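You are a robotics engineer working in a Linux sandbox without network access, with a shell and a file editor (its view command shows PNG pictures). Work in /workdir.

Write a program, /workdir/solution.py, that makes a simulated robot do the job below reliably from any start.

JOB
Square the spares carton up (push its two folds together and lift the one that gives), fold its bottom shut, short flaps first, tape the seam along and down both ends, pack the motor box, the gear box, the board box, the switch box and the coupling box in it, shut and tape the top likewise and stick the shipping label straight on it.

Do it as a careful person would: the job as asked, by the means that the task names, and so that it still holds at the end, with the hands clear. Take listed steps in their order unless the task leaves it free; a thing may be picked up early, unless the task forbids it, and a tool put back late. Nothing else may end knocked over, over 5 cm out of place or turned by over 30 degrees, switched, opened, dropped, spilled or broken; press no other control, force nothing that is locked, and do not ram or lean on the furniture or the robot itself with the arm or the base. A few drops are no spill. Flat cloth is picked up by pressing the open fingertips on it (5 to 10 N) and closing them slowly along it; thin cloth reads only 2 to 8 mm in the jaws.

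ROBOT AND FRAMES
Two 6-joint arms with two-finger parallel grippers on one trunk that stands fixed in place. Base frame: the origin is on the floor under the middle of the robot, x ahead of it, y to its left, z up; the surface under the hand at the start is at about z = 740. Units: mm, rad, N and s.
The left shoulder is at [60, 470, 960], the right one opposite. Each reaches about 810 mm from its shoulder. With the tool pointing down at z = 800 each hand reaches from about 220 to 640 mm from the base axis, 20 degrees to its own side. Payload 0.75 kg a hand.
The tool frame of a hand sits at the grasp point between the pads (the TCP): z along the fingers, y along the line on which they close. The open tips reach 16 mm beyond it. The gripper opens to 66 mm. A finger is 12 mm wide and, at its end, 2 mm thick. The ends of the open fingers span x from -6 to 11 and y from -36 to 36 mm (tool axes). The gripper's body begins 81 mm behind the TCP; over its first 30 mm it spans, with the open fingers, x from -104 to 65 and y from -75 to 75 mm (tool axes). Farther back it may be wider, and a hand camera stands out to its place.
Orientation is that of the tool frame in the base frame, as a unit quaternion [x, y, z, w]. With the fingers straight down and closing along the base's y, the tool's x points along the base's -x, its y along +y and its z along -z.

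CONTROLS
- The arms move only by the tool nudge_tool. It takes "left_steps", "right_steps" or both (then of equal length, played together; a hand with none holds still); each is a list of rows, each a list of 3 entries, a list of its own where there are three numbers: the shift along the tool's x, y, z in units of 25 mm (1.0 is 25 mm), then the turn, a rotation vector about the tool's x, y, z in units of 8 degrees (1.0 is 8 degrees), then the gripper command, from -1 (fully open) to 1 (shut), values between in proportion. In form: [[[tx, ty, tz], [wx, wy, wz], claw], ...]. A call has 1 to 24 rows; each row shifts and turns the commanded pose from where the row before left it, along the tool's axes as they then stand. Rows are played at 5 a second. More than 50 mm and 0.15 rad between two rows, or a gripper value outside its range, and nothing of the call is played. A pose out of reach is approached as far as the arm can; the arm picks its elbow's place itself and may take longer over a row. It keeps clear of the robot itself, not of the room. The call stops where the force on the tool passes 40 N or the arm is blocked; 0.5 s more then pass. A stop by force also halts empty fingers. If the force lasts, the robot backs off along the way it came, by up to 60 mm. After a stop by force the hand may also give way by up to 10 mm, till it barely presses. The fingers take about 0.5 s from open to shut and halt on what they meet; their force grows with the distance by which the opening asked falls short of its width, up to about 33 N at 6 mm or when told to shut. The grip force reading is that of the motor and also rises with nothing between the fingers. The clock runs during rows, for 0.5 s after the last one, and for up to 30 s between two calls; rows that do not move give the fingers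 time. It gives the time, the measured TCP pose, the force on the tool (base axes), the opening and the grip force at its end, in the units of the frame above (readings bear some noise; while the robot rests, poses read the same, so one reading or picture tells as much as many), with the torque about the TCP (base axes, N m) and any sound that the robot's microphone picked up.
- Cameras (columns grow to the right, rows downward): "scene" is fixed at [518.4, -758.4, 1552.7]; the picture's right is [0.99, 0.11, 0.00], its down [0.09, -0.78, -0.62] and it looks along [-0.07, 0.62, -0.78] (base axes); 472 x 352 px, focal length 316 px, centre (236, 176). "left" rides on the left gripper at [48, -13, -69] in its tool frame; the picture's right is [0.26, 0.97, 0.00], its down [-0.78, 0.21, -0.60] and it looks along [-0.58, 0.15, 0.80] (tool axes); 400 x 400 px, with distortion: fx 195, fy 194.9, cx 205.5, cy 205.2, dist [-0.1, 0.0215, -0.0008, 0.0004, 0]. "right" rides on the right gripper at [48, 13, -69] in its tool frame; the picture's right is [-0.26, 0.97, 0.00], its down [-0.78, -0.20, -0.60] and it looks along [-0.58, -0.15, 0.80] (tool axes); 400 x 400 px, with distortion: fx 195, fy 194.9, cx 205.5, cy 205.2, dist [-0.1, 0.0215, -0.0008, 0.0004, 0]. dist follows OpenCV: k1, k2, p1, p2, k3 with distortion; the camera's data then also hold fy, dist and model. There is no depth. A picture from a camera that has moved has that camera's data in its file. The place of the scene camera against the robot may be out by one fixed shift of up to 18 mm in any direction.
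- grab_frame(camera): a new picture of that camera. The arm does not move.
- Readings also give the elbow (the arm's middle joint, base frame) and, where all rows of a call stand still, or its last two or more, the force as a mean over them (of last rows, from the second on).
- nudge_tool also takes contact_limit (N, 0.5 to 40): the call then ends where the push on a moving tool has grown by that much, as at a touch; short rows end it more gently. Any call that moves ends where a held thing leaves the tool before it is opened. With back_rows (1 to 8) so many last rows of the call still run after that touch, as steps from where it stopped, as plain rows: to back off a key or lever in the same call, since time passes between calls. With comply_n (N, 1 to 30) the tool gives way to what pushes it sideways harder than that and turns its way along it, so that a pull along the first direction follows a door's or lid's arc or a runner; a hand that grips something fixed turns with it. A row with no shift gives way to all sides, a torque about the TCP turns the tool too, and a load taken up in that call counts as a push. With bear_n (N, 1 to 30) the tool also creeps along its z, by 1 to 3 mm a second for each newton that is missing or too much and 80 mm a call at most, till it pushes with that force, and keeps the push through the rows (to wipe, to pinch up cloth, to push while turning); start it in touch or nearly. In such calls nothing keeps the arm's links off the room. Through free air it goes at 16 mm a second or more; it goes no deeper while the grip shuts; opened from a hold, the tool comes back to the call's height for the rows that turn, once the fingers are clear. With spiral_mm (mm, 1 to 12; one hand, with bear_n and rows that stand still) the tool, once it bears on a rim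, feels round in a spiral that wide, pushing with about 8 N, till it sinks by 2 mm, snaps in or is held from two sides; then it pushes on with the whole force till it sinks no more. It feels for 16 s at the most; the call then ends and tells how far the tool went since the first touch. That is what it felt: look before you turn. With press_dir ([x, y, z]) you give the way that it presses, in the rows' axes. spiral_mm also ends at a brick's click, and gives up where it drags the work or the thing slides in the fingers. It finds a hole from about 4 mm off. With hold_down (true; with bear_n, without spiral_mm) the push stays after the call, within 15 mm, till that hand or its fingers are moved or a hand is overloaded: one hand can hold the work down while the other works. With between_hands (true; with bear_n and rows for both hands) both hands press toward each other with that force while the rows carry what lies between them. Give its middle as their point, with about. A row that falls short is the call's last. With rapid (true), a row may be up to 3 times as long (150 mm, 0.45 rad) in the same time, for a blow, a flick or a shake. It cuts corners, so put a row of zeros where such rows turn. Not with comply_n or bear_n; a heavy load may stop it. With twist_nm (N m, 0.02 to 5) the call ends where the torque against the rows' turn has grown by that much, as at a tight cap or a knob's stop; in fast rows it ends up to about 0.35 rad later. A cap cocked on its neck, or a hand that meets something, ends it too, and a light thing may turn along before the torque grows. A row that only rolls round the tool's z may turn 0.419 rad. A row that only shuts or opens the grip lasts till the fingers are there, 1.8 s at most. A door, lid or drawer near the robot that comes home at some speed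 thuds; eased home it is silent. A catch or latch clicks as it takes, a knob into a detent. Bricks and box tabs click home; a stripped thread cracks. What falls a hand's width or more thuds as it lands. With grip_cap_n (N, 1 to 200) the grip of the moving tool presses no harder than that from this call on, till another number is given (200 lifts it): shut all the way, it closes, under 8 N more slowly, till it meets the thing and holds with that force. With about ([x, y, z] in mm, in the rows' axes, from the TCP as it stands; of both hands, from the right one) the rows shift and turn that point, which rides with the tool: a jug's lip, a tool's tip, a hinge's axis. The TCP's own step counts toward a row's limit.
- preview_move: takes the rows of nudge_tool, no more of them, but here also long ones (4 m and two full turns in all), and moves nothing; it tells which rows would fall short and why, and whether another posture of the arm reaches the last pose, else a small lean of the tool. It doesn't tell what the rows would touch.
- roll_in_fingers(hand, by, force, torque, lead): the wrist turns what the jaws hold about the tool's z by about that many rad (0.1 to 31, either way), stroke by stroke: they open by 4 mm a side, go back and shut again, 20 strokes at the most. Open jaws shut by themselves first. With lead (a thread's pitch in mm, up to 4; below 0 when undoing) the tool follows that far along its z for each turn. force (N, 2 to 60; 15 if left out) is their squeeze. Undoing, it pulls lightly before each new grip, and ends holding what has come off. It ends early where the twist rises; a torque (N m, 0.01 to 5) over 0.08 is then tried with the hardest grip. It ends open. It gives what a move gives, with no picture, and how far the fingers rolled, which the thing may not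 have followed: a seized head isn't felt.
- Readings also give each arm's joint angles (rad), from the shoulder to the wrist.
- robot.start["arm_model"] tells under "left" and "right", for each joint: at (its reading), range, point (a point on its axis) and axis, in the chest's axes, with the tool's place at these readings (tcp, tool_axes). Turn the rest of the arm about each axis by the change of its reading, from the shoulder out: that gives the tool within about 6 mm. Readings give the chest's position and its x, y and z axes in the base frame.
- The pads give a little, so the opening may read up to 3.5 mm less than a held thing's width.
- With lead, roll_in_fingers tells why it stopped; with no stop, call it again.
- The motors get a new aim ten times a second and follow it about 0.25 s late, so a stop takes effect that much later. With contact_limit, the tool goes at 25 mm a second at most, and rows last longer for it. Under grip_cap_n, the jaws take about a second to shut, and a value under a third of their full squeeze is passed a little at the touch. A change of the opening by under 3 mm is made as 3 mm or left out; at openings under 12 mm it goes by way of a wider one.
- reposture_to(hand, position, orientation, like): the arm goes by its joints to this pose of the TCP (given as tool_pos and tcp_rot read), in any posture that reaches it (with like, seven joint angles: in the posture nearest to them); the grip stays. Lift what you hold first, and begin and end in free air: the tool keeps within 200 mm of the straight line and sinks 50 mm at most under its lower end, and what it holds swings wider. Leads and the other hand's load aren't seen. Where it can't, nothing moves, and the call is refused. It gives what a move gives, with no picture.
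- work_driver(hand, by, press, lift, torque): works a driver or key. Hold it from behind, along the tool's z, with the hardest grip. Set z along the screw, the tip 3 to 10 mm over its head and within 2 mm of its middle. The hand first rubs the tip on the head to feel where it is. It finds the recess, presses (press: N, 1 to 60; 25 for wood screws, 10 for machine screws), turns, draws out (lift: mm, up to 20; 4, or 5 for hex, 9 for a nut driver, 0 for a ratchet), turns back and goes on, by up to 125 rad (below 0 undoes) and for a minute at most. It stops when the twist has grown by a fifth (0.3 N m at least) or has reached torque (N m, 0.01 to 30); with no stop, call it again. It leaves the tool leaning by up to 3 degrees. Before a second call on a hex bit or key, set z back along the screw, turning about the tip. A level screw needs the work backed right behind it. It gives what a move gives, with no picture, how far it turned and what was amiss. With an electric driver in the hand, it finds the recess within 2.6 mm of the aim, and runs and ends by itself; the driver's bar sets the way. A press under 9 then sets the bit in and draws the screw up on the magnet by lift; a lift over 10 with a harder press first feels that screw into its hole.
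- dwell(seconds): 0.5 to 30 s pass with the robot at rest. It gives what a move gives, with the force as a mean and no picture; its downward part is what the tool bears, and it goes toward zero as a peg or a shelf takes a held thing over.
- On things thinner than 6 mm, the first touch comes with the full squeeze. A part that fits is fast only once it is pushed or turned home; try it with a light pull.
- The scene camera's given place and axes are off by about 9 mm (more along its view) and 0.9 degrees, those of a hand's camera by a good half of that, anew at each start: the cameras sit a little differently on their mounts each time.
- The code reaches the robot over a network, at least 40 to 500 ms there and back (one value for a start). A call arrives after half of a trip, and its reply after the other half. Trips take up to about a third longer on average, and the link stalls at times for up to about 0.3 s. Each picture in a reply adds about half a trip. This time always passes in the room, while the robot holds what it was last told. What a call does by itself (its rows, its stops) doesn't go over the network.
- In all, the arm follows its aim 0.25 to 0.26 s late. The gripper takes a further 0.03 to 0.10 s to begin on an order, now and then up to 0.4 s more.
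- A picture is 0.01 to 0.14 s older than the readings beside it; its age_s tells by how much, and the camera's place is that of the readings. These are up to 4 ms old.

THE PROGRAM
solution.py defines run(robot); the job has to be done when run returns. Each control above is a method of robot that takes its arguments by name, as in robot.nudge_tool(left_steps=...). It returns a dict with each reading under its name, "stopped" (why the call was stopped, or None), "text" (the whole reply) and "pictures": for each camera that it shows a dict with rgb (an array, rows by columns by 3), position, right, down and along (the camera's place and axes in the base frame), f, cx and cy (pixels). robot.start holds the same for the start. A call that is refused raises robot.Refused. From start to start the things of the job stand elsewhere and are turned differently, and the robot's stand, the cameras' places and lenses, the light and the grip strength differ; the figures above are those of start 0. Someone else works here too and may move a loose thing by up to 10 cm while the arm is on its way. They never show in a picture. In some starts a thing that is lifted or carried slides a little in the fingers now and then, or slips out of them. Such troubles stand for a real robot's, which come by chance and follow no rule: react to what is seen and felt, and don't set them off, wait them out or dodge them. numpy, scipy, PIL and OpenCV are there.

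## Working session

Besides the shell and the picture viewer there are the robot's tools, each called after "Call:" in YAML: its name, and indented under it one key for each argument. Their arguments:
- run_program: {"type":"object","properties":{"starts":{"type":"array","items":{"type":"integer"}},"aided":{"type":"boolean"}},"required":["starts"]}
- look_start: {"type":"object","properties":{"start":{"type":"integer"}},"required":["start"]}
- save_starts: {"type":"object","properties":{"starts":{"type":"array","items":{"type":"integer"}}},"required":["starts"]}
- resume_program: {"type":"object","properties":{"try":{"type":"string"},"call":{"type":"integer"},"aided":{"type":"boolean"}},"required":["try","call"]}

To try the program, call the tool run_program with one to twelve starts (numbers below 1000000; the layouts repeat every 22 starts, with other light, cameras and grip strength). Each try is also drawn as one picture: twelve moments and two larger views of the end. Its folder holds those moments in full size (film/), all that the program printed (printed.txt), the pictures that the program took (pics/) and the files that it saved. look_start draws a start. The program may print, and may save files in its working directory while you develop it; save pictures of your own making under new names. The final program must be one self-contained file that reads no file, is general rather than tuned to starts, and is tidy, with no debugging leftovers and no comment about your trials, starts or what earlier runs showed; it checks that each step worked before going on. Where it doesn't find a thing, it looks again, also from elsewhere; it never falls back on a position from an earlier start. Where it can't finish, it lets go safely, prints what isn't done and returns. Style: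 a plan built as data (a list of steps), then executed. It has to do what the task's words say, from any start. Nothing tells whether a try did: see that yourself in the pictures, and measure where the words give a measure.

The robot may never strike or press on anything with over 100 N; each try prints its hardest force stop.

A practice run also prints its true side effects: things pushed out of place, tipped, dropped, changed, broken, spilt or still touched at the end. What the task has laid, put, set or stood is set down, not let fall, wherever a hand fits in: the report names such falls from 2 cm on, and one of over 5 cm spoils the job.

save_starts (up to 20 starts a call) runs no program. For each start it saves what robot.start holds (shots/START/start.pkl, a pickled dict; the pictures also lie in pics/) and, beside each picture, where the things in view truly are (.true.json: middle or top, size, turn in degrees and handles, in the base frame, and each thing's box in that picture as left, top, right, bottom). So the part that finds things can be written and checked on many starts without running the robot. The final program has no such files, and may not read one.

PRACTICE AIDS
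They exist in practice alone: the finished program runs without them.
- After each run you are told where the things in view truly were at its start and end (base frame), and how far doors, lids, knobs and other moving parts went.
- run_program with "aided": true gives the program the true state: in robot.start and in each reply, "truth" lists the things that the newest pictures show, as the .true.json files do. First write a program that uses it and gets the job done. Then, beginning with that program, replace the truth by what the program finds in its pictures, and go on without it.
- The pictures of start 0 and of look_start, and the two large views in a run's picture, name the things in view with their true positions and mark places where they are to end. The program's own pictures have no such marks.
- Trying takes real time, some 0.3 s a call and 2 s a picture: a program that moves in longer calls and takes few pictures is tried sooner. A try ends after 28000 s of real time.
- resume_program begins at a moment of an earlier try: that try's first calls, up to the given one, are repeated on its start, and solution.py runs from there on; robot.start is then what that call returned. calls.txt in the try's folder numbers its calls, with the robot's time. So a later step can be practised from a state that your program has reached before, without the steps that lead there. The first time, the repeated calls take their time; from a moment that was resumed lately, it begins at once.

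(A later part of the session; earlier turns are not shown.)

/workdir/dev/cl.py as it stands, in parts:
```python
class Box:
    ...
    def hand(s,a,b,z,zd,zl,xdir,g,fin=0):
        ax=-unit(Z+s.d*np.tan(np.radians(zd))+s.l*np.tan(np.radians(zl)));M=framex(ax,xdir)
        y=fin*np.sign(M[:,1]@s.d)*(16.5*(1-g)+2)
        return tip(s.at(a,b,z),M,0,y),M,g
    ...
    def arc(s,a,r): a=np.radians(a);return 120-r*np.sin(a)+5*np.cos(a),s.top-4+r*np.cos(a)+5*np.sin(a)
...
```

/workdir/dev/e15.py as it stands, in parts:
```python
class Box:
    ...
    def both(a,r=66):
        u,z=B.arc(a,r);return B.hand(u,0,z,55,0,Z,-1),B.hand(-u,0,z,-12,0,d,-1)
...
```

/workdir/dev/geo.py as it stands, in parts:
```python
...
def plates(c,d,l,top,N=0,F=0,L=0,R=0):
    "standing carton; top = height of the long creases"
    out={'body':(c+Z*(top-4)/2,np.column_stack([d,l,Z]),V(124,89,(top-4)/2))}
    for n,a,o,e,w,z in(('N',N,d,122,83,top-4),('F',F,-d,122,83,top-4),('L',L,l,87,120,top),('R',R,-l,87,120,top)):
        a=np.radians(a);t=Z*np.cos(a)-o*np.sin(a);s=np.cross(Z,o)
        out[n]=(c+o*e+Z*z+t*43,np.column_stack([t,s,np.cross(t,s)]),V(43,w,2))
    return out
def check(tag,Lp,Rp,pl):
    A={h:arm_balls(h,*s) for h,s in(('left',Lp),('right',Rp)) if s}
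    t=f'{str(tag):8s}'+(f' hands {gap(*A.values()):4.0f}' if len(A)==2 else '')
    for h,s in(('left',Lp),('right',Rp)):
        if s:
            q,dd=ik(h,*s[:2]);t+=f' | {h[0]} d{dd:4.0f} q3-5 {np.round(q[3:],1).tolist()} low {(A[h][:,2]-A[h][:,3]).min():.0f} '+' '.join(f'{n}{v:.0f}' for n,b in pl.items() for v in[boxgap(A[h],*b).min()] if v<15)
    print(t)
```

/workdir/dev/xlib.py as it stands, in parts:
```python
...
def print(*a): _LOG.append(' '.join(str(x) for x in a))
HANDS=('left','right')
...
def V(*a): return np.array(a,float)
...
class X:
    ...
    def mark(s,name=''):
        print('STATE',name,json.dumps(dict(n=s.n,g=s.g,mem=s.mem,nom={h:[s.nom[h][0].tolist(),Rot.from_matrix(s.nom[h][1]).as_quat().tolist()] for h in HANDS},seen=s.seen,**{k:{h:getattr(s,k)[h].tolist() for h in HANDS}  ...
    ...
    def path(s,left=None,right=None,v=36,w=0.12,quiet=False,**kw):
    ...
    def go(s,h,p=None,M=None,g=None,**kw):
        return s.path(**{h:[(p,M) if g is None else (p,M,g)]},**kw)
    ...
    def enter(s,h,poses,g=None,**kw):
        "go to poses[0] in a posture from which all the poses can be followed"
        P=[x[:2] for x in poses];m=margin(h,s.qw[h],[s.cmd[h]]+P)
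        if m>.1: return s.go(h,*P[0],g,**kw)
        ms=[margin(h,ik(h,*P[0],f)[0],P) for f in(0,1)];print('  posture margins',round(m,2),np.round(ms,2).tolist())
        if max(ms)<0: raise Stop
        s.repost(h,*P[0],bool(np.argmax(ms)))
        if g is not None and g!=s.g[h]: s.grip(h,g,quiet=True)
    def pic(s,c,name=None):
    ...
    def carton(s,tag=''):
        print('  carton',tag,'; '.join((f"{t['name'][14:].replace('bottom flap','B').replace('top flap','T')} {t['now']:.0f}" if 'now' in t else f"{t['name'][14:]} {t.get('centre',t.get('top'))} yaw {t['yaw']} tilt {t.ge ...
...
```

```bash
cd /workdir; cat dev/xlib.py; cat dev/cl.py; cat dev/gunlib.py; cat dev/e15.py; cat dev/b.py
```

```text
import numpy as np, time, json, cv2
from scipy.spatial.transform import Rotation as Rot
np.set_printoptions(precision=1,suppress=True,linewidth=200)
_LOG=[];DATA=[]
def print(*a): _LOG.append(' '.join(str(x) for x in a))
HANDS=('left','right')
def unit(v):
    v=np.array(v,float);return v/np.linalg.norm(v)
def V(*a): return np.array(a,float)
def frame(z,y):
    z=unit(z);y=np.array(y,float);y=unit(y-z*(y@z));return np.column_stack([np.cross(y,z),y,z])
def framex(z,x):
    z=unit(z);x=np.array(x,float);x=unit(x-z*(x@z));return np.column_stack([x,np.cross(z,x),z])
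def rot(axis,deg): return Rot.from_rotvec(unit(axis)*np.radians(deg)).as_matrix()
def rv(M): return Rot.from_matrix(M).as_rotvec()
def Rz(a): c,s=np.cos(a),np.sin(a);return np.array([[c,-s,0],[s,c,0],[0,0,1.]])
def Ry(a): c,s=np.cos(a),np.sin(a);return np.array([[c,0,s],[0,1,0],[-s,0,c]])
def Rx(a): c,s=np.cos(a),np.sin(a);return np.array([[1,0,0],[0,c,-s],[0,s,c]])
SH={'left':V(60,470,960),'right':V(60,-470,960)}
L1,L2,L3,BEND=305.9,300.,199.7,0.1974
T0=np.array([[0,0,1.],[0,1,0],[-1,0,0]])   # tool axes in last link axes (x forward)
def fk(h,q):
    "q: 6 canonical joints (right arm signs)"
    A=Rz(q[0]);e=SH[h]+A@V(np.sin(q[1]+BEND),0,np.cos(q[1]+BEND))*L1
    F=A@Ry(q[1]+q[2]-np.pi/2);w=e+F[:,0]*L2
    G=F@Rx(q[3])@Ry(q[4])@Rx(q[5])
    return w+G[:,0]*L3,G@T0,e,w
def ik(h,p,M,flip=False):
    w=np.array(p,float)-M[:,2]*L3-SH[h];d=np.linalg.norm(w)
    q0=np.arctan2(w[1],w[0]);r=np.hypot(w[0],w[1]);a=np.arctan2(r,w[2])
    dd=min(d,L1+L2-1e-6)
    b=np.arccos((L1**2+dd**2-L2**2)/(2*L1*dd));c=np.arccos((L2**2+dd**2-L1**2)/(2*L2*dd))
    q1=a-b-BEND;q2=a+c-q1
    F=Rz(q0)@Ry(q1+q2-np.pi/2);W=F.T@M@T0.T
    q4=np.arccos(np.clip(W[0,0],-1,1));q3=np.arctan2(W[1,0],-W[2,0])
    if flip: q4=-q4;q3=(q3+2*np.pi)%(2*np.pi)-np.pi
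    X=(Rx(q3)@Ry(q4)).T@W;q5=np.arctan2(X[2,1],X[1,1])
    return V(q0,q1,q2,q3,q4,q5),d
LO=V(-3.054,-1.815,0.035,-3.054,-1.833,-3.054);HI=V(3.054,1.222,3.107,3.054,2.199,3.054)
def canon(h,j):
    q=V(j[0],j[1],j[3],j[4],j[5],j[6])
    return q*V(-1,1,1,-1,1,-1) if h=='left' else q
def uncanon(h,q):
    q=q*V(-1,1,1,-1,1,-1) if h=='left' else q
    return [q[0],q[1],0.,q[2],q[3],q[4],q[5]]
class Stop(Exception): pass
OFF={'left':np.radians([.75,1.2,-1.1,-.3,2.5,1.1]),'right':np.radians([-.9,-.3,-.1,1.1,2.2,-.6])}
def near(h,p,M,q0):
    best=None
    for f in(False,True):
        q,d=ik(h,p,M,f)
        for j in(3,5): q[j]=q0[j]+(q[j]-q0[j]+np.pi)%(2*np.pi)-np.pi
        c=np.abs(q-q0).sum()
        if best is None or c<best[0]: best=(c,q,d)
    return best[1:]
def margin(h,q,P):
    m=9.
    for (p0,M0),(p1,M1) in zip([P[0]]+P[:-1],P):
        r=rv(M0.T@M1);n=int(max(1,np.ceil(np.linalg.norm(V(*p1)-p0)/36),np.ceil(np.linalg.norm(r)/.12)))
        for i in range(1,n+1):
            q1,d=near(h,p0+(V(*p1)-p0)*i/n,M0@Rot.from_rotvec(r*i/n).as_matrix(),q)
            m=min(m,(q1-LO).min(),(HI-q1).min(),(600-d)/50,abs(q1[4])-.1,(.42-np.abs(q1-q).max())*3);q=q1
    return m
def sagband(h,q):
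    g=grav(h,q);return V(0,.0023*g[1],.002*g[2],0,0,0),V(.0047,.004+.0014*abs(g[1]),.011,.004,.0025,.006)
class X:
    def __init__(s,robot,state=None):
        s.r=robot;s.last=robot.start;s.n=0;s.seen={};s.ff=1.;s.mem={}
        s.qw={h:s.q(h)+OFF[h] for h in HANDS};s.dir={h:np.zeros(6) for h in HANDS};s.bias={h:np.zeros(6) for h in HANDS}
        s.nom={h:(s.rpose(h)[0]+V(0,0,7),np.diag([-1.,1,-1])) for h in HANDS};s.g={h:-1. for h in HANDS}
        if state:
            s.nom={h:(V(*state['nom'][h][0]),Rot.from_quat(state['nom'][h][1]).as_matrix()) for h in HANDS};s.g=state['g'];s.n=state['n'];s.seen=state.get('seen',{});s.mem=state.get('mem',{})
            for k in('qw','dir','bias'): setattr(s,k,{h:V(*state[k][h]) for h in HANDS})
        s.note(robot.start)
    @property
    def cmd(s): return {h:fk(h,s.qw[h])[:2] for h in HANDS}
    def note(s,x):
        for t in x.get('truth',[]) or []: s.seen[t['name']]=t
    def mark(s,name=''):
        print('STATE',name,json.dumps(dict(n=s.n,g=s.g,mem=s.mem,nom={h:[s.nom[h][0].tolist(),Rot.from_matrix(s.nom[h][1]).as_quat().tolist()] for h in HANDS},seen=s.seen,**{k:{h:getattr(s,k)[h].tolist() for h in HANDS} for k in('qw','dir','bias')})))
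    def rpose(s,h):
        return np.array(s.last[h+'_tool_pos'],float),Rot.from_quat(s.last[h+'_tcp_rot']).as_matrix()
    def pose(s,h): return fk(h,s.q(h)+OFF[h])[:2]
    def q(s,h): return canon(h,s.last[h+'_joint angles'])
    def rep(s,hs):
        for h in hs:
            p,M=s.cmd[h];q,Q=s.pose(h)
            print(f'#{s.n} {h[0]} at',q,'e',q-p,'r',np.degrees(rv(Q@M.T)),'F',V(*s.last[h+'_contact_force']),'g',s.last[h+'_finger_gap'],s.last['stopped'] or '')
        for l in s.last['text'].split('\n'):
            if l and not any(l.startswith(k) for k in('time','left_','right_','chest','left joints','right joints')): print('   >>',l[:300])
    def aim(s,h,p,M):
        q,d=near(h,p,M,s.qw[h])
        if d>600 or np.any(q<LO) or np.any(q>HI): print('UNREACHABLE',h,p,d,np.round(q,2).tolist());raise Stop
        if np.abs(q-s.qw[h]).max()>.45: print('SINGULAR',h,p,np.round(q,2).tolist(),np.round(s.qw[h],2).tolist());raise Stop
        s.dir[h]=np.clip(s.dir[h]+(q-s.qw[h])/.004,-1,1);s.qw[h]=q;sag,band=sagband(h,q)
        qc=q-OFF[h]-sag-s.bias[h]+s.ff*band*s.dir[h];qc[2]=max(qc[2],BEND+.2)
        return fk(h,qc)[:2]
    def resync(s,h):
        s.nom[h]=s.rpose(h);s.qw[h]=s.q(h)+OFF[h];s.dir[h]*=0
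    def learn(s,h):
        "take the rest error as load"
        s.bias[h]=s.bias[h]+(s.q(h)+OFF[h]-s.qw[h])*V(0,1,1,1,1,1)
    def path(s,left=None,right=None,v=36,w=0.12,quiet=False,**kw):
        "lists of (p,M[,g]) waypoints; same length if both"
        W={h:x for h,x in(('left',left),('right',right)) if x};rows={h:[] for h in W};poses={h:[] for h in W}
        cur={h:s.cmd[h] for h in W};nom={h:s.nom[h] for h in W};keep=({h:s.qw[h] for h in W},{h:s.dir[h] for h in W})
        try:
          for k in range(len(next(iter(W.values())))):
            n=1;seg={}
            for h in W:
                p0,M0=cur[h];x=W[h][k];p=p0 if x[0] is None else V(*x[0]);M=M0 if x[1] is None else x[1]
                if len(x)>2: s.g[h]=float(x[2])
                r=rv(M0.T@M);seg[h]=(p0,M0,p,r,s.g[h]);cur[h]=(p,M)
                n=int(max(n,np.ceil(np.linalg.norm(p-p0)/v-1e-6),np.ceil(np.linalg.norm(r)/w-1e-6)))
            for h in W:
                p0,M0,p,r,g=seg[h]
                for i in range(1,n+1):
                    a,A=s.aim(h,p0+(p-p0)*i/n,M0@Rot.from_rotvec(r*i/n).as_matrix());b,B=nom[h]
                    d=B.T@(a-b);t=rv(B.T@A);d*=min(1,49.5/(np.linalg.norm(d)+1e-9));t*=min(1,.149/(np.linalg.norm(t)+1e-9))
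                    nom[h]=(b+B@d,B@Rot.from_rotvec(t).as_matrix())
                    rows[h].append([(d/25).tolist(),(t/np.radians(8)).tolist(),g]);poses[h].append(nom[h])
        except Stop:
            s.qw.update(keep[0]);s.dir.update(keep[1]);raise
        N=len(next(iter(rows.values())))
        for i in range(0,N,24):
            s.last=s.r.nudge_tool(**{h+'_steps':rows[h][i:i+24] for h in W},**kw);s.n+=1;s.note(s.last)
            for h in W: s.nom[h]=poses[h][min(i+23,N-1)]
            if s.last['stopped'] or (not quiet and i+24>=N): s.rep(W)
            if 'out of reach' in s.last['text']:
                s.rep(W);raise Stop
            if s.last['stopped']:
                for h in W: s.resync(h)
                return s.last['stopped']
        DATA.append(dict(n=s.n,kw=kw,want={h:s.qw[h].tolist() for h in W},dir={h:s.dir[h].tolist() for h in W},read={k:v for k,v in s.last.items() if k.startswith(('left','right','stopped','time'))}))
    def go(s,h,p=None,M=None,g=None,**kw):
        return s.path(**{h:[(p,M) if g is None else (p,M,g)]},**kw)
    def rel(s,h,d,**kw): return s.go(h,s.cmd[h][0]+V(*d),**kw)
    def grip(s,h,g,**kw): return s.path(**{h:[(None,None,g)]*3},**kw)
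    def repost(s,h,p,M,flip=False):
        q,d=ik(h,p,M,flip);s.qw[h]=q;s.dir[h]*=0;a,A=s.aim(h,p,M)
        s.last=s.r.reposture_to(hand=h,position=list(map(float,a)),orientation=Rot.from_matrix(A).as_quat().tolist(),like=list(map(float,uncanon(h,q))));s.n+=1
        s.nom[h]=(a,A);s.rep([h])
    def enter(s,h,poses,g=None,**kw):
        "go to poses[0] in a posture from which all the poses can be followed"
        P=[x[:2] for x in poses];m=margin(h,s.qw[h],[s.cmd[h]]+P)
        if m>.1: return s.go(h,*P[0],g,**kw)
        ms=[margin(h,ik(h,*P[0],f)[0],P) for f in(0,1)];print('  posture margins',round(m,2),np.round(ms,2).tolist())
        if max(ms)<0: raise Stop
        s.repost(h,*P[0],bool(np.argmax(ms)))
        if g is not None and g!=s.g[h]: s.grip(h,g,quiet=True)
    def pic(s,c,name=None):
        x=s.r.grab_frame(camera=c);s.n+=1;s.note(x);s.fresh={t['name']:t for t in x.get('truth',[]) or []}
        p=x['pictures'][c]
        if name:
            cv2.imwrite(f'{name}.png',p['rgb'][...,::-1])
            d={k:(v.tolist() if hasattr(v,'tolist') else v) for k,v in p.items() if k!='rgb'}
            d['est']={h:[a.tolist() for a in s.pose(h)] for h in HANDS};d['truth']=x.get('truth');d['read']={k:v for k,v in s.last.items() if k.startswith(('left','right'))}
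            json.dump(d,open(f'{name}.json','w'))
        return p
    def carton(s,tag=''):
        print('  carton',tag,'; '.join((f"{t['name'][14:].replace('bottom flap','B').replace('top flap','T')} {t['now']:.0f}" if 'now' in t else f"{t['name'][14:]} {t.get('centre',t.get('top'))} yaw {t['yaw']} tilt {t.get('tilt')}") for n,t in sorted(s.fresh.items()) if n.startswith('spares') and 'inside' not in n and abs(t.get('now',9))>1.5))
CAM={'left':V(48,-13,-69),'right':V(48,13,-69)}
def look(h,eye,target,up):
    "tool pose with the camera at eye and target seen 15 deg off tool z toward -x; tool x near 'up'"
    M=framex(unit(V(*target)-V(*eye)),up)@Ry(np.radians(8))
    return V(*eye)-M@CAM[h],M

def view(h,target,dist,dirn,q0=None):
    "best tool pose that sees target from about direction dirn (unit vector from target to eye)"
    best=None;dirn=unit(dirn);eye=V(*target)+dirn*dist
    for tilt in(15,25,35):
        for roll in range(0,360,15):
            a=framex(-dirn,[0.01,0.02,-1] if abs(dirn[2])<.9 else [-1,0,0])@Rz(np.radians(roll))
            M=a@Ry(np.radians(tilt));p=eye-M@CAM[h];q,d=ik(h,p,M)
            c=max(0,d-585)*.3+abs(q[3])+.5*abs(q[5])+10*np.sum(np.maximum(0,q-HI+.2)+np.maximum(0,LO+.2-q))+abs(tilt-20)*.02
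            low=min((p+M@V(a_,b_,c_))[2] for a_,b_,c_ in[(0,36,16),(0,-36,16),(65,75,-81),(65,-75,-81),(-104,30,-100),(-104,-30,-100)])
            c+=max(0,760-low)
            if best is None or c<best[0]: best=(c,p,M)
    return best[1],best[2]
def run(robot):
    x=X(robot,STATE)
    try: main(x)
    except Stop: print('stopped')
    except robot.Refused as e: print('REFUSED',e)
    except Exception:
        import traceback;print(traceback.format_exc())
    x.mark('end');json.dump(DATA,open('data.json','w'));open('log.txt','w').write('\n'.join(_LOG)+'\n')
def jac(h,q):
    p,M,e,w=fk(h,q);A=Rz(q[0]);F=A@Ry(q[1]+q[2]-np.pi/2);G=F@Rx(q[3])
    ax=[V(0,0,1),A[:,1],A[:,1],F[:,0],G[:,1],M[:,2]];pt=[SH[h],SH[h],e,w,w,w]
    return np.array([np.r_[np.cross(a,p-o)/1000,a] for a,o in zip(ax,pt)]).T
def grav(h,q):
    p,M,e,w=fk(h,q);A=Rz(q[0]);F=A@Ry(q[1]+q[2]-np.pi/2);G=F@Rx(q[3])
    ax=[V(0,0,1),A[:,1],A[:,1],F[:,0],G[:,1],M[:,2]];pt=[SH[h],SH[h],e,w,w,w]
    t=np.zeros(6)
    for c,mass,n in(((SH[h]+e)/2+.2*(e-SH[h]),.8,2),((e+w)/2,.75,3),(w+M[:,2]*75,.85,6)):
        for j in range(n): t[j]+=np.cross(c-pt[j],V(0,0,-9.81*mass))@ax[j]/1000
    return t

Z=V(0,0,1)
def tip(p,M,x=0,y=0): return V(*p)-M@V(x,y,16)
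def toward(az,el):
    a,e=np.radians([az,el]);return V(np.cos(a)*np.cos(e),np.sin(a)*np.cos(e),-np.sin(e))
class Box:
    def __init__(s,x,top=188):
        T=x.seen;a,b=(V(*T['spares carton '+n+' bottom flap']['pivot']) for n in('left','right'))
        s.c=(a+b)/2;s.c[2]=740;s.d=unit((a-b)*V(1,1,0));s.l=np.cross(s.d,Z);s.top=top;s.P=np.degrees(np.arctan2(s.d[1],s.d[0]))
        print('  box',s.c,round(s.P,1))
    def at(s,a,b,z): return s.c+s.d*a+s.l*b+Z*z
    def hand(s,a,b,z,zd,zl,xdir,g,fin=0):
        ax=-unit(Z+s.d*np.tan(np.radians(zd))+s.l*np.tan(np.radians(zl)));M=framex(ax,xdir)
        y=fin*np.sign(M[:,1]@s.d)*(16.5*(1-g)+2)
        return tip(s.at(a,b,z),M,0,y),M,g
    def side(s,a,b,z,az,el,g,sg=1,fin=0):
        M=framex(toward(s.P+az+180,el),Z*sg);y=fin*np.sign(M[:,1]@s.l)*(16.5*(1-g)+2)
        return tip(s.at(a,b,z),M,0,y),M,g
    def arc(s,a,r): a=np.radians(a);return 120-r*np.sin(a)+5*np.cos(a),s.top-4+r*np.cos(a)+5*np.sin(a)
    def larc(s,a,r): a=np.radians(a);return 85-r*np.sin(a)+5*np.cos(a),s.top+r*np.cos(a)+5*np.sin(a)
TILT=np.radians(36)
MG=frame([np.sin(TILT),0,-np.cos(TILT)],[0,1,0]);PG=V(-48,-17,-3)   # tool in gun frame
ROLLER=V(141.5,-50.5,0)
def gunG(P,psi):
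    a,s=np.radians([P,psi]);d=V(np.cos(a),np.sin(a),0);gx=-(d*np.cos(s)+Z*np.sin(s));gy=-d*np.sin(s)+Z*np.cos(s)
    return np.column_stack([gx,gy,np.cross(gx,gy)])
def gun(p,P,psi):
    "tool pose for roller centre at p, pull azimuth P, handle elevation psi"
    G=gunG(P,psi);return V(*p)+G@(PG-ROLLER),G@MG
class Box:
    def __init__(s,x,top=188):
        T=x.seen;a,b=(V(*T['spares carton '+n+' bottom flap']['pivot']) for n in('left','right'))
        s.c=(a+b)/2;s.c[2]=740;s.d=unit((a-b)*V(1,1,0));s.l=np.cross(s.d,Z);s.top=top;s.P=np.degrees(np.arctan2(s.d[1],s.d[0]))
        print('  box',s.c,round(s.P,1))
    def at(s,a,b,z): return s.c+s.d*a+s.l*b+Z*z
    def hand(s,a,b,z,zd,zl,xdir,g,fin=0):
        ax=-unit(Z+s.d*np.tan(np.radians(zd))+s.l*np.tan(np.radians(zl)));M=framex(ax,xdir)
        y=fin*np.sign(M[:,1]@s.d)*(16.5*(1-g)+2)
        return tip(s.at(a,b,z),M,0,y),M,g
    def side(s,a,b,z,az,el,g,sg=1,fin=0):
        M=framex(toward(s.P+az+180,el),Z*sg);y=fin*np.sign(M[:,1]@s.l)*(16.5*(1-g)+2)
        return tip(s.at(a,b,z),M,0,y),M,g
    def arc(s,a,r): a=np.radians(a);return 120-r*np.sin(a)+5*np.cos(a),s.top-4+r*np.cos(a)+5*np.sin(a)
    def larc(s,a,r): a=np.radians(a);return 85-r*np.sin(a)+5*np.cos(a),s.top+r*np.cos(a)+5*np.sin(a)
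def main(x):
    h='left';t=x.seen['spares carton back bottom flap'];c=V(465,-135,740)
    o=V(*t['pivot']);u=unit(V(*t['axis']));v=V(1,0,0);v=unit(v-u*(u@v));w=np.cross(u,v)
    K=np.column_stack([u,v,w]);a=np.radians(45)
    Mk=framex([np.sin(a),np.cos(a),0],[-1,0,0]);pk=V(-72,-68,0)
    def pose(o,K): return o+K@pk,K@Mk
    P=np.radians(125);d=V(np.cos(P),np.sin(P),0);l=V(np.sin(P),-np.cos(P),0)
    K1=np.column_stack([-d,-Z,l]);o1=c+l*83+Z*186-d*15
    corners=np.array([[i*120,51+j*137,-85+k*87] for i in(-1,1) for j in(-1,1) for k in(-1,1)])
    st=[];r=rv(K1@K.T);m0=o+K@V(0,51,-85);m1=o1+K1@V(0,51,-85)
    for f in np.linspace(0,1,9):
        Kf=Rot.from_rotvec(r*f).as_matrix()@K;of=m0+(m1-m0)*f-Kf@V(0,51,-85);of[2]=740+35-(corners@Kf.T)[:,2].min();st.append(pose(of,Kf))
    st.append(pose(o1,K1))
    x.rel('right',[0,-40,60]);x.go('right',V(400,-420,1050))
    x.path(left=st,v=20,w=.08)
    x.grip('left',-1,quiet=True);x.rel('left',-x.cmd['left'][1][:,2]*70);x.pic('scene');x.carton();x.mark('stood');B=Box(x);d,l=B.d,B.l
    def both(a,r=66):
        u,z=B.arc(a,r);return B.hand(u,0,z,55,0,Z,-1),B.hand(-u,0,z,-12,0,d,-1)
    st=[both(-25),both(0),both(20),both(40),both(60),both(75),both(90),both(105)]
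    for k,h in enumerate(HANDS):
        S=[s[k] for s in st];p,M,g=S[0];x.enter(h,[(p+Z*60,M)]+S,g=g);x.go(h,p,M)
    for i,s in enumerate(st[1:]):
        x.path(left=[s[0]],right=[s[1]],v=8);x.pic('scene',f's{i}');x.carton(i)
        if i==5: x.mark('short')
#!/usr/bin/env python3
# b.py exp.py [try mark] : build solution.py from xlib + experiment
import sys,re
st='None'
if len(sys.argv)>2:
    import glob
    d=glob.glob(f'/workdir/runs/{sys.argv[2]}*')[0]
    for l in open(d+'/log.txt'):
        if l.startswith('STATE '+sys.argv[3]+' '):
            js=l.split(' ',2)[2].strip();st='json.loads(%r)'%js
            import json;print(d,'call',json.loads(js)['n'])
open('/workdir/solution.py','w').write(open('/workdir/dev/xlib.py').read()+'\nSTATE='+st+'\n'+open(sys.argv[1]).read())
```

```bash
cd /workdir; cat dev/geo.py; cat dev/e14.py | tail -40; cat tools/k.py; cat tools/m.py; cat tools/cam.py; cat runs/022_start1/solution.py | sed -n '/^STATE/,$p' | cut -c1-250
```

```text
def hand_balls(h,g):
    "spheres (x,y,z,r) in tool axes; g: gripper command"
    half=16.5*(1-g);B=[];c=-13 if h=='left' else 13
    for s in(-1,1):
        for z in(13,4,-6,-18,-32,-46,-62):
            f=min(1,(16-z)/64);t=1+10*f;w=(6+22*f if z>-55 else 19)
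            for xx in np.linspace(-max(0,w-t),max(0,w-t),3): B.append((xx+1,s*(half+6*f+t),z,t+1))
    B+=[(x,y,-91,15) for x in(-7,7) for y in np.linspace(-63,63,7)]
    B+=[(-8,0,z,28) for z in(-122,-150)]+[(0,0,-180,26),(0,0,-200,28)]
    B+=[(-45,0,-115,20),(-62,0,-110,21),(-82,0,-107,27),(30,c,-84,9),(49,c,-75,14)]
    return np.array(B)
def arm_balls(h,p,M,g):
    B=hand_balls(h,g);P=np.c_[p+B[:,:3]@M.T,B[:,3]]
    _,_,e,w=fk(h,ik(h,p,M)[0])
    return np.r_[P,[[*(w+(e-w)*t),r] for t,r in((.12,36),(.25,38),(.38,30),(.5,26),(.62,26),(.75,30),(.88,36),(1,40))],[[*(e+(SH[h]-e)*t),36] for t in(.2,.4,.6,.8)]]
def gap(A,B): return (np.linalg.norm(A[:,None,:3]-B[None,:,:3],axis=2)-A[:,None,3]-B[None,:,3]).min()
def boxgap(A,o,K,half):
    q=np.abs((A[:,:3]-o)@K)-half
    return np.linalg.norm(np.maximum(q,0),axis=1)+np.minimum(q.max(1),0)-A[:,3]
def plates(c,d,l,top,N=0,F=0,L=0,R=0):
    "standing carton; top = height of the long creases"
    out={'body':(c+Z*(top-4)/2,np.column_stack([d,l,Z]),V(124,89,(top-4)/2))}
    for n,a,o,e,w,z in(('N',N,d,122,83,top-4),('F',F,-d,122,83,top-4),('L',L,l,87,120,top),('R',R,-l,87,120,top)):
        a=np.radians(a);t=Z*np.cos(a)-o*np.sin(a);s=np.cross(Z,o)
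        out[n]=(c+o*e+Z*z+t*43,np.column_stack([t,s,np.cross(t,s)]),V(43,w,2))
    return out
def check(tag,Lp,Rp,pl):
    A={h:arm_balls(h,*s) for h,s in(('left',Lp),('right',Rp)) if s}
    t=f'{str(tag):8s}'+(f' hands {gap(*A.values()):4.0f}' if len(A)==2 else '')
    for h,s in(('left',Lp),('right',Rp)):
        if s:
            q,dd=ik(h,*s[:2]);t+=f' | {h[0]} d{dd:4.0f} q3-5 {np.round(q[3:],1).tolist()} low {(A[h][:,2]-A[h][:,3]).min():.0f} '+' '.join(f'{n}{v:.0f}' for n,b in pl.items() for v in[boxgap(A[h],*b).min()] if v<15)
    print(t)
def stand(x,c,P):
    h='left'
    x.rel(h,[0,20,30],v=10);x.rel(h,[0,10,60]);x.pic('scene','a');x.carton('free')
    t=x.seen['spares carton back bottom flap']
    o=V(*t['pivot']);u=unit(V(*t['axis']));v=V(1,0,0);v=unit(v-u*(u@v));w=np.cross(u,v)
    K=np.column_stack([u,v,w]);a=np.radians(45)
    Mk=framex([np.sin(a),np.cos(a),0],[-1,0,0]);pk=V(-72,-68,0)
    def pose(o,K): return o+K@pk,K@Mk
    p,M=pose(o,K)
    P=np.radians(P);d=V(np.cos(P),np.sin(P),0);l=V(np.sin(P),-np.cos(P),0)
    K1=np.column_stack([-d,-Z,l]);o1=c+l*83+Z*188
    corners=np.array([[i*120,51+j*137,-85+k*87] for i in(-1,1) for j in(-1,1) for k in(-1,1)])
    st=[(p-M[:,2]*70,M),(p,M)];r=rv(K1@K.T);m0=o+K@V(0,51,-85);m1=o1+K1@V(0,51,-85)
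    for f in np.linspace(0,1,9):
        Kf=Rot.from_rotvec(r*f).as_matrix()@K;of=m0+(m1-m0)*f-Kf@V(0,51,-85);of[2]=740+35-(corners@Kf.T)[:,2].min();st.append(pose(of,Kf))
    st.append(pose(o1,K1))
    x.go(h,V(330,60,930),g=-1)
    x.enter(h,st,g=-1);x.go(h,p,M,v=15);x.grip(h,1);x.mark('pinched')
    x.rel('right',[0,-40,60]);x.go('right',V(300,-420,1000))
    x.path(left=st[2:7],v=20,w=.08);x.pic('scene');x.carton('air')
    x.path(left=st[7:],v=20,w=.08);x.pic('scene','st');x.carton('stood');x.mark('stood')
def main(x):
    c=V(500,-125,742);u=V(0,-1,0);v=V(1,0,0)
    MR=x.cmd['right'][1];lo=lambda p,M:tip(p,M,2)
    def arc(a,lead=0): t=np.radians(a);return lo(c+u*(120+170*np.cos(t)-lead+6)+Z*(170*np.sin(t)-6)-v*10,MR)
    for a in(105,115,125):
        x.go('right',arc(a,3),MR,v=10);x.pic('scene',f's{a}');x.carton(a)
    x.path(right=[(arc(a),MR) for a in(115,105,92)],v=10);x.pic('scene','s92');x.carton(92)
    stand(x,V(470,-120,740),140)
    x.grip('left',-.3);x.pic('scene','rel');x.carton('rel')
exec(open('/workdir/dev/xlib.py').read().split('class Stop')[0]);exec(open('/workdir/dev/xlib.py').read().split('class Stop')[1].join(['class Stop','']).replace('def print','def _p'))
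import builtins;print=builtins.print
exec(open('/workdir/dev/gunlib.py').read())
def show(h,p,M): print(h,np.round(p),[np.round(ik(h,p,M,f)[0],2).tolist() for f in(0,1)],round(ik(h,p,M)[1]))
exec(open('/workdir/dev/geo.py').read())
#!/usr/bin/env python3
# usage: m.py out cols scale files...   (append :r to rotate 180, :x0,y0,x1,y1 to crop)
import sys;sys.path.insert(0,'/workdir/tools')
from mont import *
import os
ims=[]
for f in sys.argv[4:]:
    p=f.split(':');im=np.array(Image.open(p[0]).convert('RGB'))
    for o in p[1:]:
        if o=='r':im=im[::-1,::-1].copy()
        else:
            a,b,c,d=map(int,o.split(','));im=im[b:d,a:c].copy()
    s=float(sys.argv[3])
    if s!=1: im=cv2.resize(im,None,fx=s,fy=s,interpolation=cv2.INTER_CUBIC if s>1 else cv2.INTER_AREA)
    cv2.putText(im,os.path.basename(p[0])[:-4],(3,12),0,0.4,(255,255,0),1)
    ims.append(im)
Image.fromarray(mont(ims,int(sys.argv[2]))).save('/workdir/v/'+sys.argv[1]+'.png')
import json,numpy as np,cv2,pickle
from PIL import Image
def load(path):
    path=path.replace('.png','').replace('.json','')
    d=json.load(open(path+'.json'));d['rgb']=np.array(Image.open(path+'.png').convert('RGB'));return d
def RC(c):
    R=np.array([c['right'],c['down'],c['along']],float);u,_,v=np.linalg.svd(R);return u@v,np.array(c['position'],float)
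def proj(c,P):
    R,C=RC(c);X=(np.asarray(P,float)-C)@R.T;x=X[...,0]/X[...,2];y=X[...,1]/X[...,2]
    if c.get('dist') is not None:
        k1,k2,p1,p2,k3=c['dist'];r2=x*x+y*y;f=1+k1*r2+k2*r2**2+k3*r2**3
        x,y=x*f+2*p1*x*y+p2*(r2+2*x*x),y*f+p1*(r2+2*y*y)+2*p2*x*y
    o=np.stack([x*c['f']+c['cx'],y*c.get('fy',c['f'])+c['cy']],-1);o[X[...,2]<=0]=-1e4
    return o
def ray(c,uv):
    R,C=RC(c);K=np.array([[c['f'],0,c['cx']],[0,c.get('fy',c['f']),c['cy']],[0,0,1.]])
    n=cv2.undistortPointsIter(np.array(uv,float).reshape(-1,1,2),K,np.array(c.get('dist',[0]*5),float),None,None,(3,50,1e-9))[:,0]
    d=np.c_[n,np.ones(len(n))]@R;return C,d/np.linalg.norm(d,axis=1,keepdims=True)
def onz(c,uv,z):
    C,d=ray(c,uv);return C+d*((z-C[2])/d[:,2])[:,None]
def rect(c,o,ex,ey,x0,x1,y0,y1,s=3,grid=10):
    xs=np.arange(x0,x1,1/s);ys=np.arange(y1,y0,-1/s);Xg,Yg=np.meshgrid(xs,ys)
    P=np.array(o)+Xg[...,None]*np.array(ex)+Yg[...,None]*np.array(ey);uv=proj(c,P).astype(np.float32)
    im=cv2.remap(c['rgb'],uv[...,0]-.5,uv[...,1]-.5,cv2.INTER_CUBIC)
    if grid:
        ov=im.copy()
        for x in range(int(np.ceil(x0/grid))*grid,int(x1),grid):
            cv2.line(ov,(int((x-x0)*s),0),(int((x-x0)*s),im.shape[0]),(255,255,255) if x%(5*grid) else (255,255,0),1)
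        for y in range(int(np.ceil(y0/grid))*grid,int(y1),grid):
            cv2.line(ov,(0,int((y1-y)*s)),(im.shape[1],int((y1-y)*s)),(255,255,255) if y%(5*grid) else (255,255,0),1)
        im=cv2.addWeighted(im,.8,ov,.2,0)
        for x in range(int(np.ceil(x0/grid/5))*grid*5,int(x1),grid*5): cv2.putText(im,str(x),(int((x-x0)*s)+2,12),0,.4,(255,255,0),1)
        for y in range(int(np.ceil(y0/grid/5))*grid*5,int(y1),grid*5): cv2.putText(im,str(y),(2,int((y1-y)*s)-2),0,.4,(255,255,0),1)
    return im
STATE=None
def main(x):
    c=V(490,-125,740);u=V(0,-1,0);v=V(1,0,0)
    ML=frame(toward(-90,50),-u)
    MR=frame(toward(-90,86),-u)
    l=c-u*135;r=c+u*305-v*10;lo=lambda p,M:tip(p,M,2)
    x.path(left=[(tip(l+Z*100,ML),ML,1)],right=[(lo(r+Z*100,MR),MR,1)])
    x.path(left=[(tip(l+Z*15,ML),ML,1)],right=[(lo(r+Z*15,MR),MR,1)],v=20)
    x.path(left=[(tip(l-Z*1,ML),ML,1)],right=[(lo(r+Z*3,MR),MR,1)],v=3)
    x.mark('down')
    for k in range(3):
        l=c-u*(119-k*7)-v*(k+1)*8;r=c+u*(280-k*14)-v*10
        if x.path(left=[(tip(l-Z,ML),ML,1)],right=[(lo(r+Z*3,MR),MR,1)],v=3):break
        x.pic('scene',f's{k}');x.carton(k)
    for k in range(4):
        if x.rel('right',[0,0,10],v=4):break
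        x.pic('scene',f't{k}');x.carton(k)
```

View /workdir/start0/pics/000_scene.png

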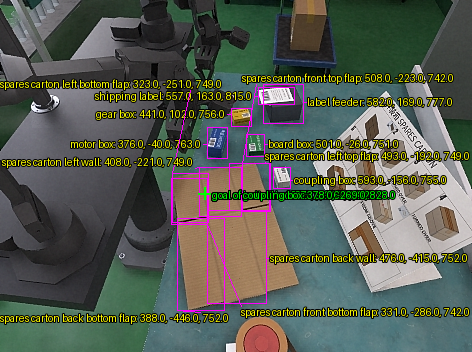

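```bash
cd /workdir; cat > /tmp/t.py <<'E'
exec(open('tools/k.py').read());exec(open('dev/cl.py').read())
class B_(Box):
    def __init__(s,c,P,top=188):
        s.c=V(*c,740);s.P=P;P=np.radians(P);s.d=V(np.cos(P),np.sin(P),0);s.l=np.cross(s.d,Z);s.top=top
B=B_((465,-135),125);d,l=B.d,B.l
for lean in(55,40,30):
  print('lean',lean)
  for a in(-25,0,20,40,60,75,90,105,120,135,150):
    u,z=B.arc(a,66)
    check(a,B.hand(u,0,z,lean,0,-Z,-1),B.hand(-u,0,z,-12,0,d,-1),plates(B.c,d,l,188,a,a))
E
python3 /tmp/t.py
```

```text
lean 55
-25      hands  276 | l d 425 q3-5 [0.2, 0.2, -0.2] low 976 N-4 | r d 594 q3-5 [0.2, 1.8, 1.3] low 959 F-5
0        hands  224 | l d 453 q3-5 [0.1, 0.2, -0.1] low 977 N-2 | r d 591 q3-5 [0.2, 1.8, 1.4] low 961 F-3
20       hands  183 | l d 474 q3-5 [0.1, 0.3, -0.1] low 975 N0 | r d 585 q3-5 [0.2, 1.8, 1.4] low 962 F-4
40       hands  148 | l d 491 q3-5 [0.1, 0.3, -0.1] low 972 N1 | r d 578 q3-5 [0.2, 1.7, 1.4] low 964 F-3
60       hands  119 | l d 502 q3-5 [0.1, 0.3, -0.1] low 955 N-1 | r d 569 q3-5 [0.2, 1.6, 1.5] low 961 F0
75       hands  103 | l d 506 q3-5 [0.1, 0.2, -0.1] low 940 N-2 | r d 563 q3-5 [0.2, 1.6, 1.5] low 945 F3
90       hands   96 | l d 506 q3-5 [0.1, 0.2, -0.1] low 923 body-1 N-3 L13 R13 | r d 557 q3-5 [0.2, 1.5, 1.4] low 929 body5 F3 L14 R14
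105      hands   98 | l d 502 q3-5 [0.2, 0.2, -0.2] low 906 body-18 N-4 L14 R14 | r d 552 q3-5 [0.2, 1.5, 1.4] low 911 body-13 F2 L7 R7
120      hands  109 | l d 495 q3-5 [0.2, 0.1, -0.2] low 889 body-35 N-8 | r d 548 q3-5 [0.2, 1.4, 1.4] low 895 body-29 F1 L7 R7
135      hands  128 | l d 484 q3-5 [0.5, 0.1, -0.5] low 875 body-49 N-9 | r d 545 q3-5 [0.2, 1.4, 1.4] low 880 body-44 F-0 L7 R7
150      hands  150 | l d 470 q3-5 [1.9, 0.0, -1.9] low 863 body-44 N-10 | r d 544 q3-5 [0.2, 1.4, 1.4] low 869 body-50 F-3 L7 R7
lean 40
-25      hands  255 | l d 475 q3-5 [0.0, 0.6, -0.1] low 977 N-6 | r d 594 q3-5 [0.2, 1.8, 1.3] low 959 F-5
0        hands  201 | l d 504 q3-5 [0.0, 0.7, -0.1] low 975 N-3 | r d 591 q3-5 [0.2, 1.8, 1.4] low 961 F-3
20       hands  157 | l d 524 q3-5 [0.0, 0.7, -0.0] low 972 N-1 | r d 585 q3-5 [0.2, 1.8, 1.4] low 962 F-4
40       hands  117 | l d 540 q3-5 [0.0, 0.7, -0.0] low 968 N1 | r d 578 q3-5 [0.2, 1.7, 1.4] low 964 F-3
60       hands   87 | l d 550 q3-5 [0.0, 0.7, -0.0] low 957 N1 | r d 569 q3-5 [0.2, 1.6, 1.5] low 961 F0
75       hands   73 | l d 553 q3-5 [0.0, 0.7, -0.0] low 942 N-0 L12 R12 | r d 563 q3-5 [0.2, 1.6, 1.5] low 945 F3
90       hands   66 | l d 552 q3-5 [0.0, 0.7, -0.0] low 925 body1 N-1 L7 R7 | r d 557 q3-5 [0.2, 1.5, 1.4] low 929 body5 F3 L14 R14
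105      hands   68 | l d 547 q3-5 [0.0, 0.6, -0.0] low 907 body-17 N-3 L7 R7 | r d 552 q3-5 [0.2, 1.5, 1.4] low 911 body-13 F2 L7 R7
120      hands   78 | l d 539 q3-5 [0.0, 0.6, -0.1] low 891 body-33 N-4 L7 R7 | r d 548 q3-5 [0.2, 1.4, 1.4] low 895 body-29 F1 L7 R7
135      hands   95 | l d 527 q3-5 [0.0, 0.5, -0.1] low 876 body-48 N-8 L11 R11 | r d 545 q3-5 [0.2, 1.4, 1.4] low 880 body-44 F-0 L7 R7
150      hands  119 | l d 512 q3-5 [0.0, 0.4, -0.1] low 865 body-45 N-9 | r d 544 q3-5 [0.2, 1.4, 1.4] low 869 body-50 F-3 L7 R7
lean 30
-25      hands  230 | l d 512 q3-5 [0.0, 0.9, -0.0] low 975 N-4 | r d 594 q3-5 [0.2, 1.8, 1.3] low 959 F-5
0        hands  176 | l d 541 q3-5 [0.0, 1.0, -0.0] low 971 N-4 | r d 591 q3-5 [0.2, 1.8, 1.4] low 961 F-3
20       hands  132 | l d 561 q3-5 [0.0, 1.0, -0.0] low 967 N-2 | r d 585 q3-5 [0.2, 1.8, 1.4] low 962 F-4
40       hands   93 | l d 576 q3-5 [0.0, 1.1, -0.0] low 962 N0 | r d 578 q3-5 [0.2, 1.7, 1.4] low 964 F-3
60       hands   64 | l d 586 q3-5 [0.0, 1.1, -0.0] low 958 N3 | r d 569 q3-5 [0.2, 1.6, 1.5] low 961 F0
75       hands   50 | l d 589 q3-5 [0.0, 1.1, -0.0] low 943 N1 | r d 563 q3-5 [0.2, 1.6, 1.5] low 945 F3
90       hands   45 | l d 587 q3-5 [0.0, 1.1, -0.0] low 926 body2 N-0 L7 R7 | r d 557 q3-5 [0.2, 1.5, 1.4] low 929 body5 F3 L14 R14
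105      hands   46 | l d 582 q3-5 [0.0, 1.0, -0.0] low 909 body-15 N-1 L7 R7 | r d 552 q3-5 [0.2, 1.5, 1.4] low 911 body-13 F2 L7 R7
120      hands   55 | l d 573 q3-5 [0.0, 0.9, -0.0] low 892 body-32 N-3 L7 R7 | r d 548 q3-5 [0.2, 1.4, 1.4] low 895 body-29 F1 L7 R7
135      hands   72 | l d 561 q3-5 [0.0, 0.8, -0.0] low 878 body-46 N-8 L7 R7 | r d 545 q3-5 [0.2, 1.4, 1.4] low 880 body-44 F-0 L7 R7
150      hands   95 | l d 546 q3-5 [0.0, 0.8, -0.0] low 866 body-46 N-8 L9 R9 | r d 544 q3-5 [0.2, 1.4, 1.4] low 869 body-50 F-3 L7 R7
```

```bash
cd /workdir; python3 - <<'E'
s=open('dev/e15.py').read()
s=s.replace("B.hand(u,0,z,55,0,Z,-1)","B.hand(u,0,z,38,0,-Z,-1)").replace("both(90),both(105)]","both(90),both(105),both(120),both(135)]")
s+="""    for i,a in enumerate((110,90,70,50,30)):
        s=both(a);x.path(left=[s[0]],right=[s[1]],v=12);x.pic('scene',f'b{i}');x.carton(a)
"""
open('dev/e15.py','w').write(s)
E
python3 dev/b.py dev/e15.py 038 pinched
```

```text
/workdir/runs/038_start1 call 36
```

Call:
resume_program:
  try: "038_start1"
  call: 36
  aided: true

```text
start 1: the program ran to its end; ended at 62 s after 9 calls; force stops 0; side effects: none; picture: runs/040_start1/film.png
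truly, at the start (base frame, mm): motor box middle [375.0, 85.0, 763.0], turned -87.0 degrees; spares carton inside top [445.0, -125.0, 828.0], turned -90.0 degrees; gear box middle [424.0, 287.0, 756.0], turned 179.0 degrees; board box middle [484.0, 161.0, 751.0], turned 162.0 degrees; switch box middle [553.0, 245.0, 753.0], turned -156.0 degrees; coupling box middle [508.0, 78.0, 755.0], turned 30.0 degrees; shipping label middle [645.0, 175.0, 815.0], turned -90.0 degrees; spares carton left bottom flap middle [400.0, -90.0, 749.0], turned to 0.0 degrees (shut 90.0, open 0.0); spares carton front bottom flap middle [396.0, -125.0, 742.0], turned to 0.0 degrees (shut 90.0, open 0.0); spares carton left wall middle [490.0, -90.0, 749.0], turned to 2.0 degrees (shut 90.0, open 0.0); spares carton back bottom flap middle [396.0, -295.0, 752.0], turned to 0.0 degrees (shut 90.0, open 0.0); spares carton right bottom flap middle [400.0, -330.0, 745.0], turned to -0.0 degrees (shut 90.0, open 0.0); spares carton back wall middle [490.0, -295.0, 752.0], turned to 178.0 degrees (shut 90.0, open 0.0); spares carton left top flap middle [580.0, -90.0, 749.0], turned to 0.0 degrees (shut 90.0, open 0.0); spares carton front top flap middle [584.0, -125.0, 742.0], turned to 0.0 degrees (shut 90.0, open 0.0); spares carton right wall middle [490.0, -330.0, 745.0], turned to 2.0 degrees (shut 90.0, open 0.0)
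truly, at the end (base frame, mm): spares carton middle [384.0, -164.0, 876.0], turned -55.0 degrees; coupling box middle [511.0, 82.0, 755.0], turned 20.0 degrees; shipping label middle [645.0, 175.0, 815.0], turned -90.0 degrees; spares carton left bottom flap middle [392.0, -27.0, 966.0], turned to 0.3 degrees (shut 90.0, open 0.0); spares carton left wall middle [392.0, -26.0, 876.0], turned to 80.1 degrees (shut 90.0, open 0.0); spares carton front bottom flap middle [384.0, -163.0, 970.0], turned to 0.5 degrees (shut 90.0, open 0.0); spares carton back bottom flap middle [540.0, -89.0, 970.0], turned to 0.2 degrees (shut 90.0, open 0.0); spares carton left top flap middle [392.0, -26.0, 787.0], turned to 0.0 degrees (shut 90.0, open 0.0); spares carton back wall middle [540.0, -89.0, 876.0], turned to 99.9 degrees (shut 90.0, open 0.0); spares carton right bottom flap middle [532.0, -226.0, 966.0], turned to 0.0 degrees (shut 90.0, open 0.0); spares carton front top flap middle [384.0, -163.0, 783.0], turned to 1.5 degrees (shut 90.0, open 0.0); spares carton right wall middle [532.0, -226.0, 876.0], turned to 80.1 degrees (shut 90.0, open 0.0); spares carton back top flap middle [540.0, -89.0, 783.0], turned to 0.2 degrees (shut 90.0, open 0.0); red tape gun middle [524.0, -546.0, 769.0], turned 10.0 degrees; spares carton right top flap middle [532.0, -226.0, 787.0], turned to -0.0 degrees (shut 90.0, open 0.0); label feeder middle [671.0, 175.0, 777.0], turned -90.0 degrees
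truly, parts that move: spares carton left bottom flap turns from 90 (shut) to 0 (open) degrees: 0 at the start, 0 to 1.3 on the way, 0.3 at the end; spares carton front bottom flap turns from 90 (shut) to 0 (open) degrees: 0 at the start, 0 to 0.5 on the way, 0.5 at the end; spares carton left wall turns from 90 (shut) to 0 (open) degrees: 2 at the start, 2 to 135 on the way, 80.1 at the end; spares carton back bottom flap turns from 90 (shut) to 0 (open) degrees: 0 at the start, -1.9 to 0.2 on the way, 0.2 at the end; spares carton right bottom flap turns from 90 (shut) to 0 (open) degrees: -0 at the start, -0 to -0 on the way, 0 at the end; spares carton back wall turns from 90 (shut) to 0 (open) degrees: 178 at the start, 45 to 178 on the way, 99.9 at the end; spares carton left top flap turns from 90 (shut) to 0 (open) degrees: 0 at the start, 0 to 0 on the way, 0 at the end; spares carton front top flap turns from 90 (shut) to 0 (open) degrees: 0 at the start, 0 to 1.5 on the way, 1.5 at the end
```

```bash
cd /workdir; dev/p 040 200
```

```text
/workdir/runs/040_start1
#37 r at [ 496.  -282.5  982.9] e [4.  1.4 1.1] r [-0.  -0.2  0.2] F [ 1.9  1.4 -4.3] g 0.0 
#38 r at [ 400.9 -420.3 1048.1] e [ 0.9 -0.3 -1.9] r [-0.2  0.4  0.3] F [8.7 2.3 2.7] g 0.0 
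#40 l at [504.2 -38.8 998.6] e [3.9 1.9 4.6] r [-0.2 -0.6  0.3] F [ 6.1 -6.3 11.4] g 2.5 
#42 l at [ 471.1   -3.1 1042.3] e [-0.9 -3.  -1.2] r [0.3 0.5 0.1] F [  9.8 -12.8   2.1] g 66.0 
  carton   [384.0, -164.0, 876.0] yaw -55.0 tilt 90; back wall 100; left wall 80; right wall 80
  box [ 462. -126.  740.] 125.0
#44 l at [ 368.8    5.6 1051.7] e [-0.2 -1.3 -2.7] r [ 0.1  0.2 -0.3] F [  8.7 -11.    2. ] g 66.0 
#45 l at [369.7   8.4 987.3] e [ 0.8  1.4 -7. ] r [0.7 0.3 0.1] F [ 1.9 -1.6  4.3] g 66.0 
  posture margins -0.4 [-0.4, -0.4]
stopped
```

```bash
cd /workdir; cat dev/cl.py > dev/e16.py; cat >> dev/e16.py <<'E'
def main(x):
    x.pic('scene');B=Box(x);d,l=B.d,B.l
    def both(a,r=66):
        u,z=B.arc(a,r);return B.hand(u,0,z,38,0,-Z,-1),B.hand(-u,0,z,-18,0,d,-1)
    st=[both(a) for a in(-25,0,20,40,60,75,90,105,120,135)]
    for k,h in enumerate(HANDS):
        S=[s[k] for s in st];p,M,g=S[0];x.enter(h,[(p+Z*(60 if k==0 else 25),M)]+S,g=g);x.go(h,p,M)
    for i,s in enumerate(st[1:]):
        x.path(left=[s[0]],right=[s[1]],v=8);x.pic('scene',f's{i}');x.carton(i)
        if i==5: x.mark('short')
    for i,a in enumerate((110,90,70,50,30)):
        s=both(a);x.path(left=[s[0]],right=[s[1]],v=12);x.pic('scene',f'b{i}');x.carton(a)
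E
python3 dev/b.py dev/e16.py 040 stood
```

```text
/workdir/runs/040_start1 call 43
```

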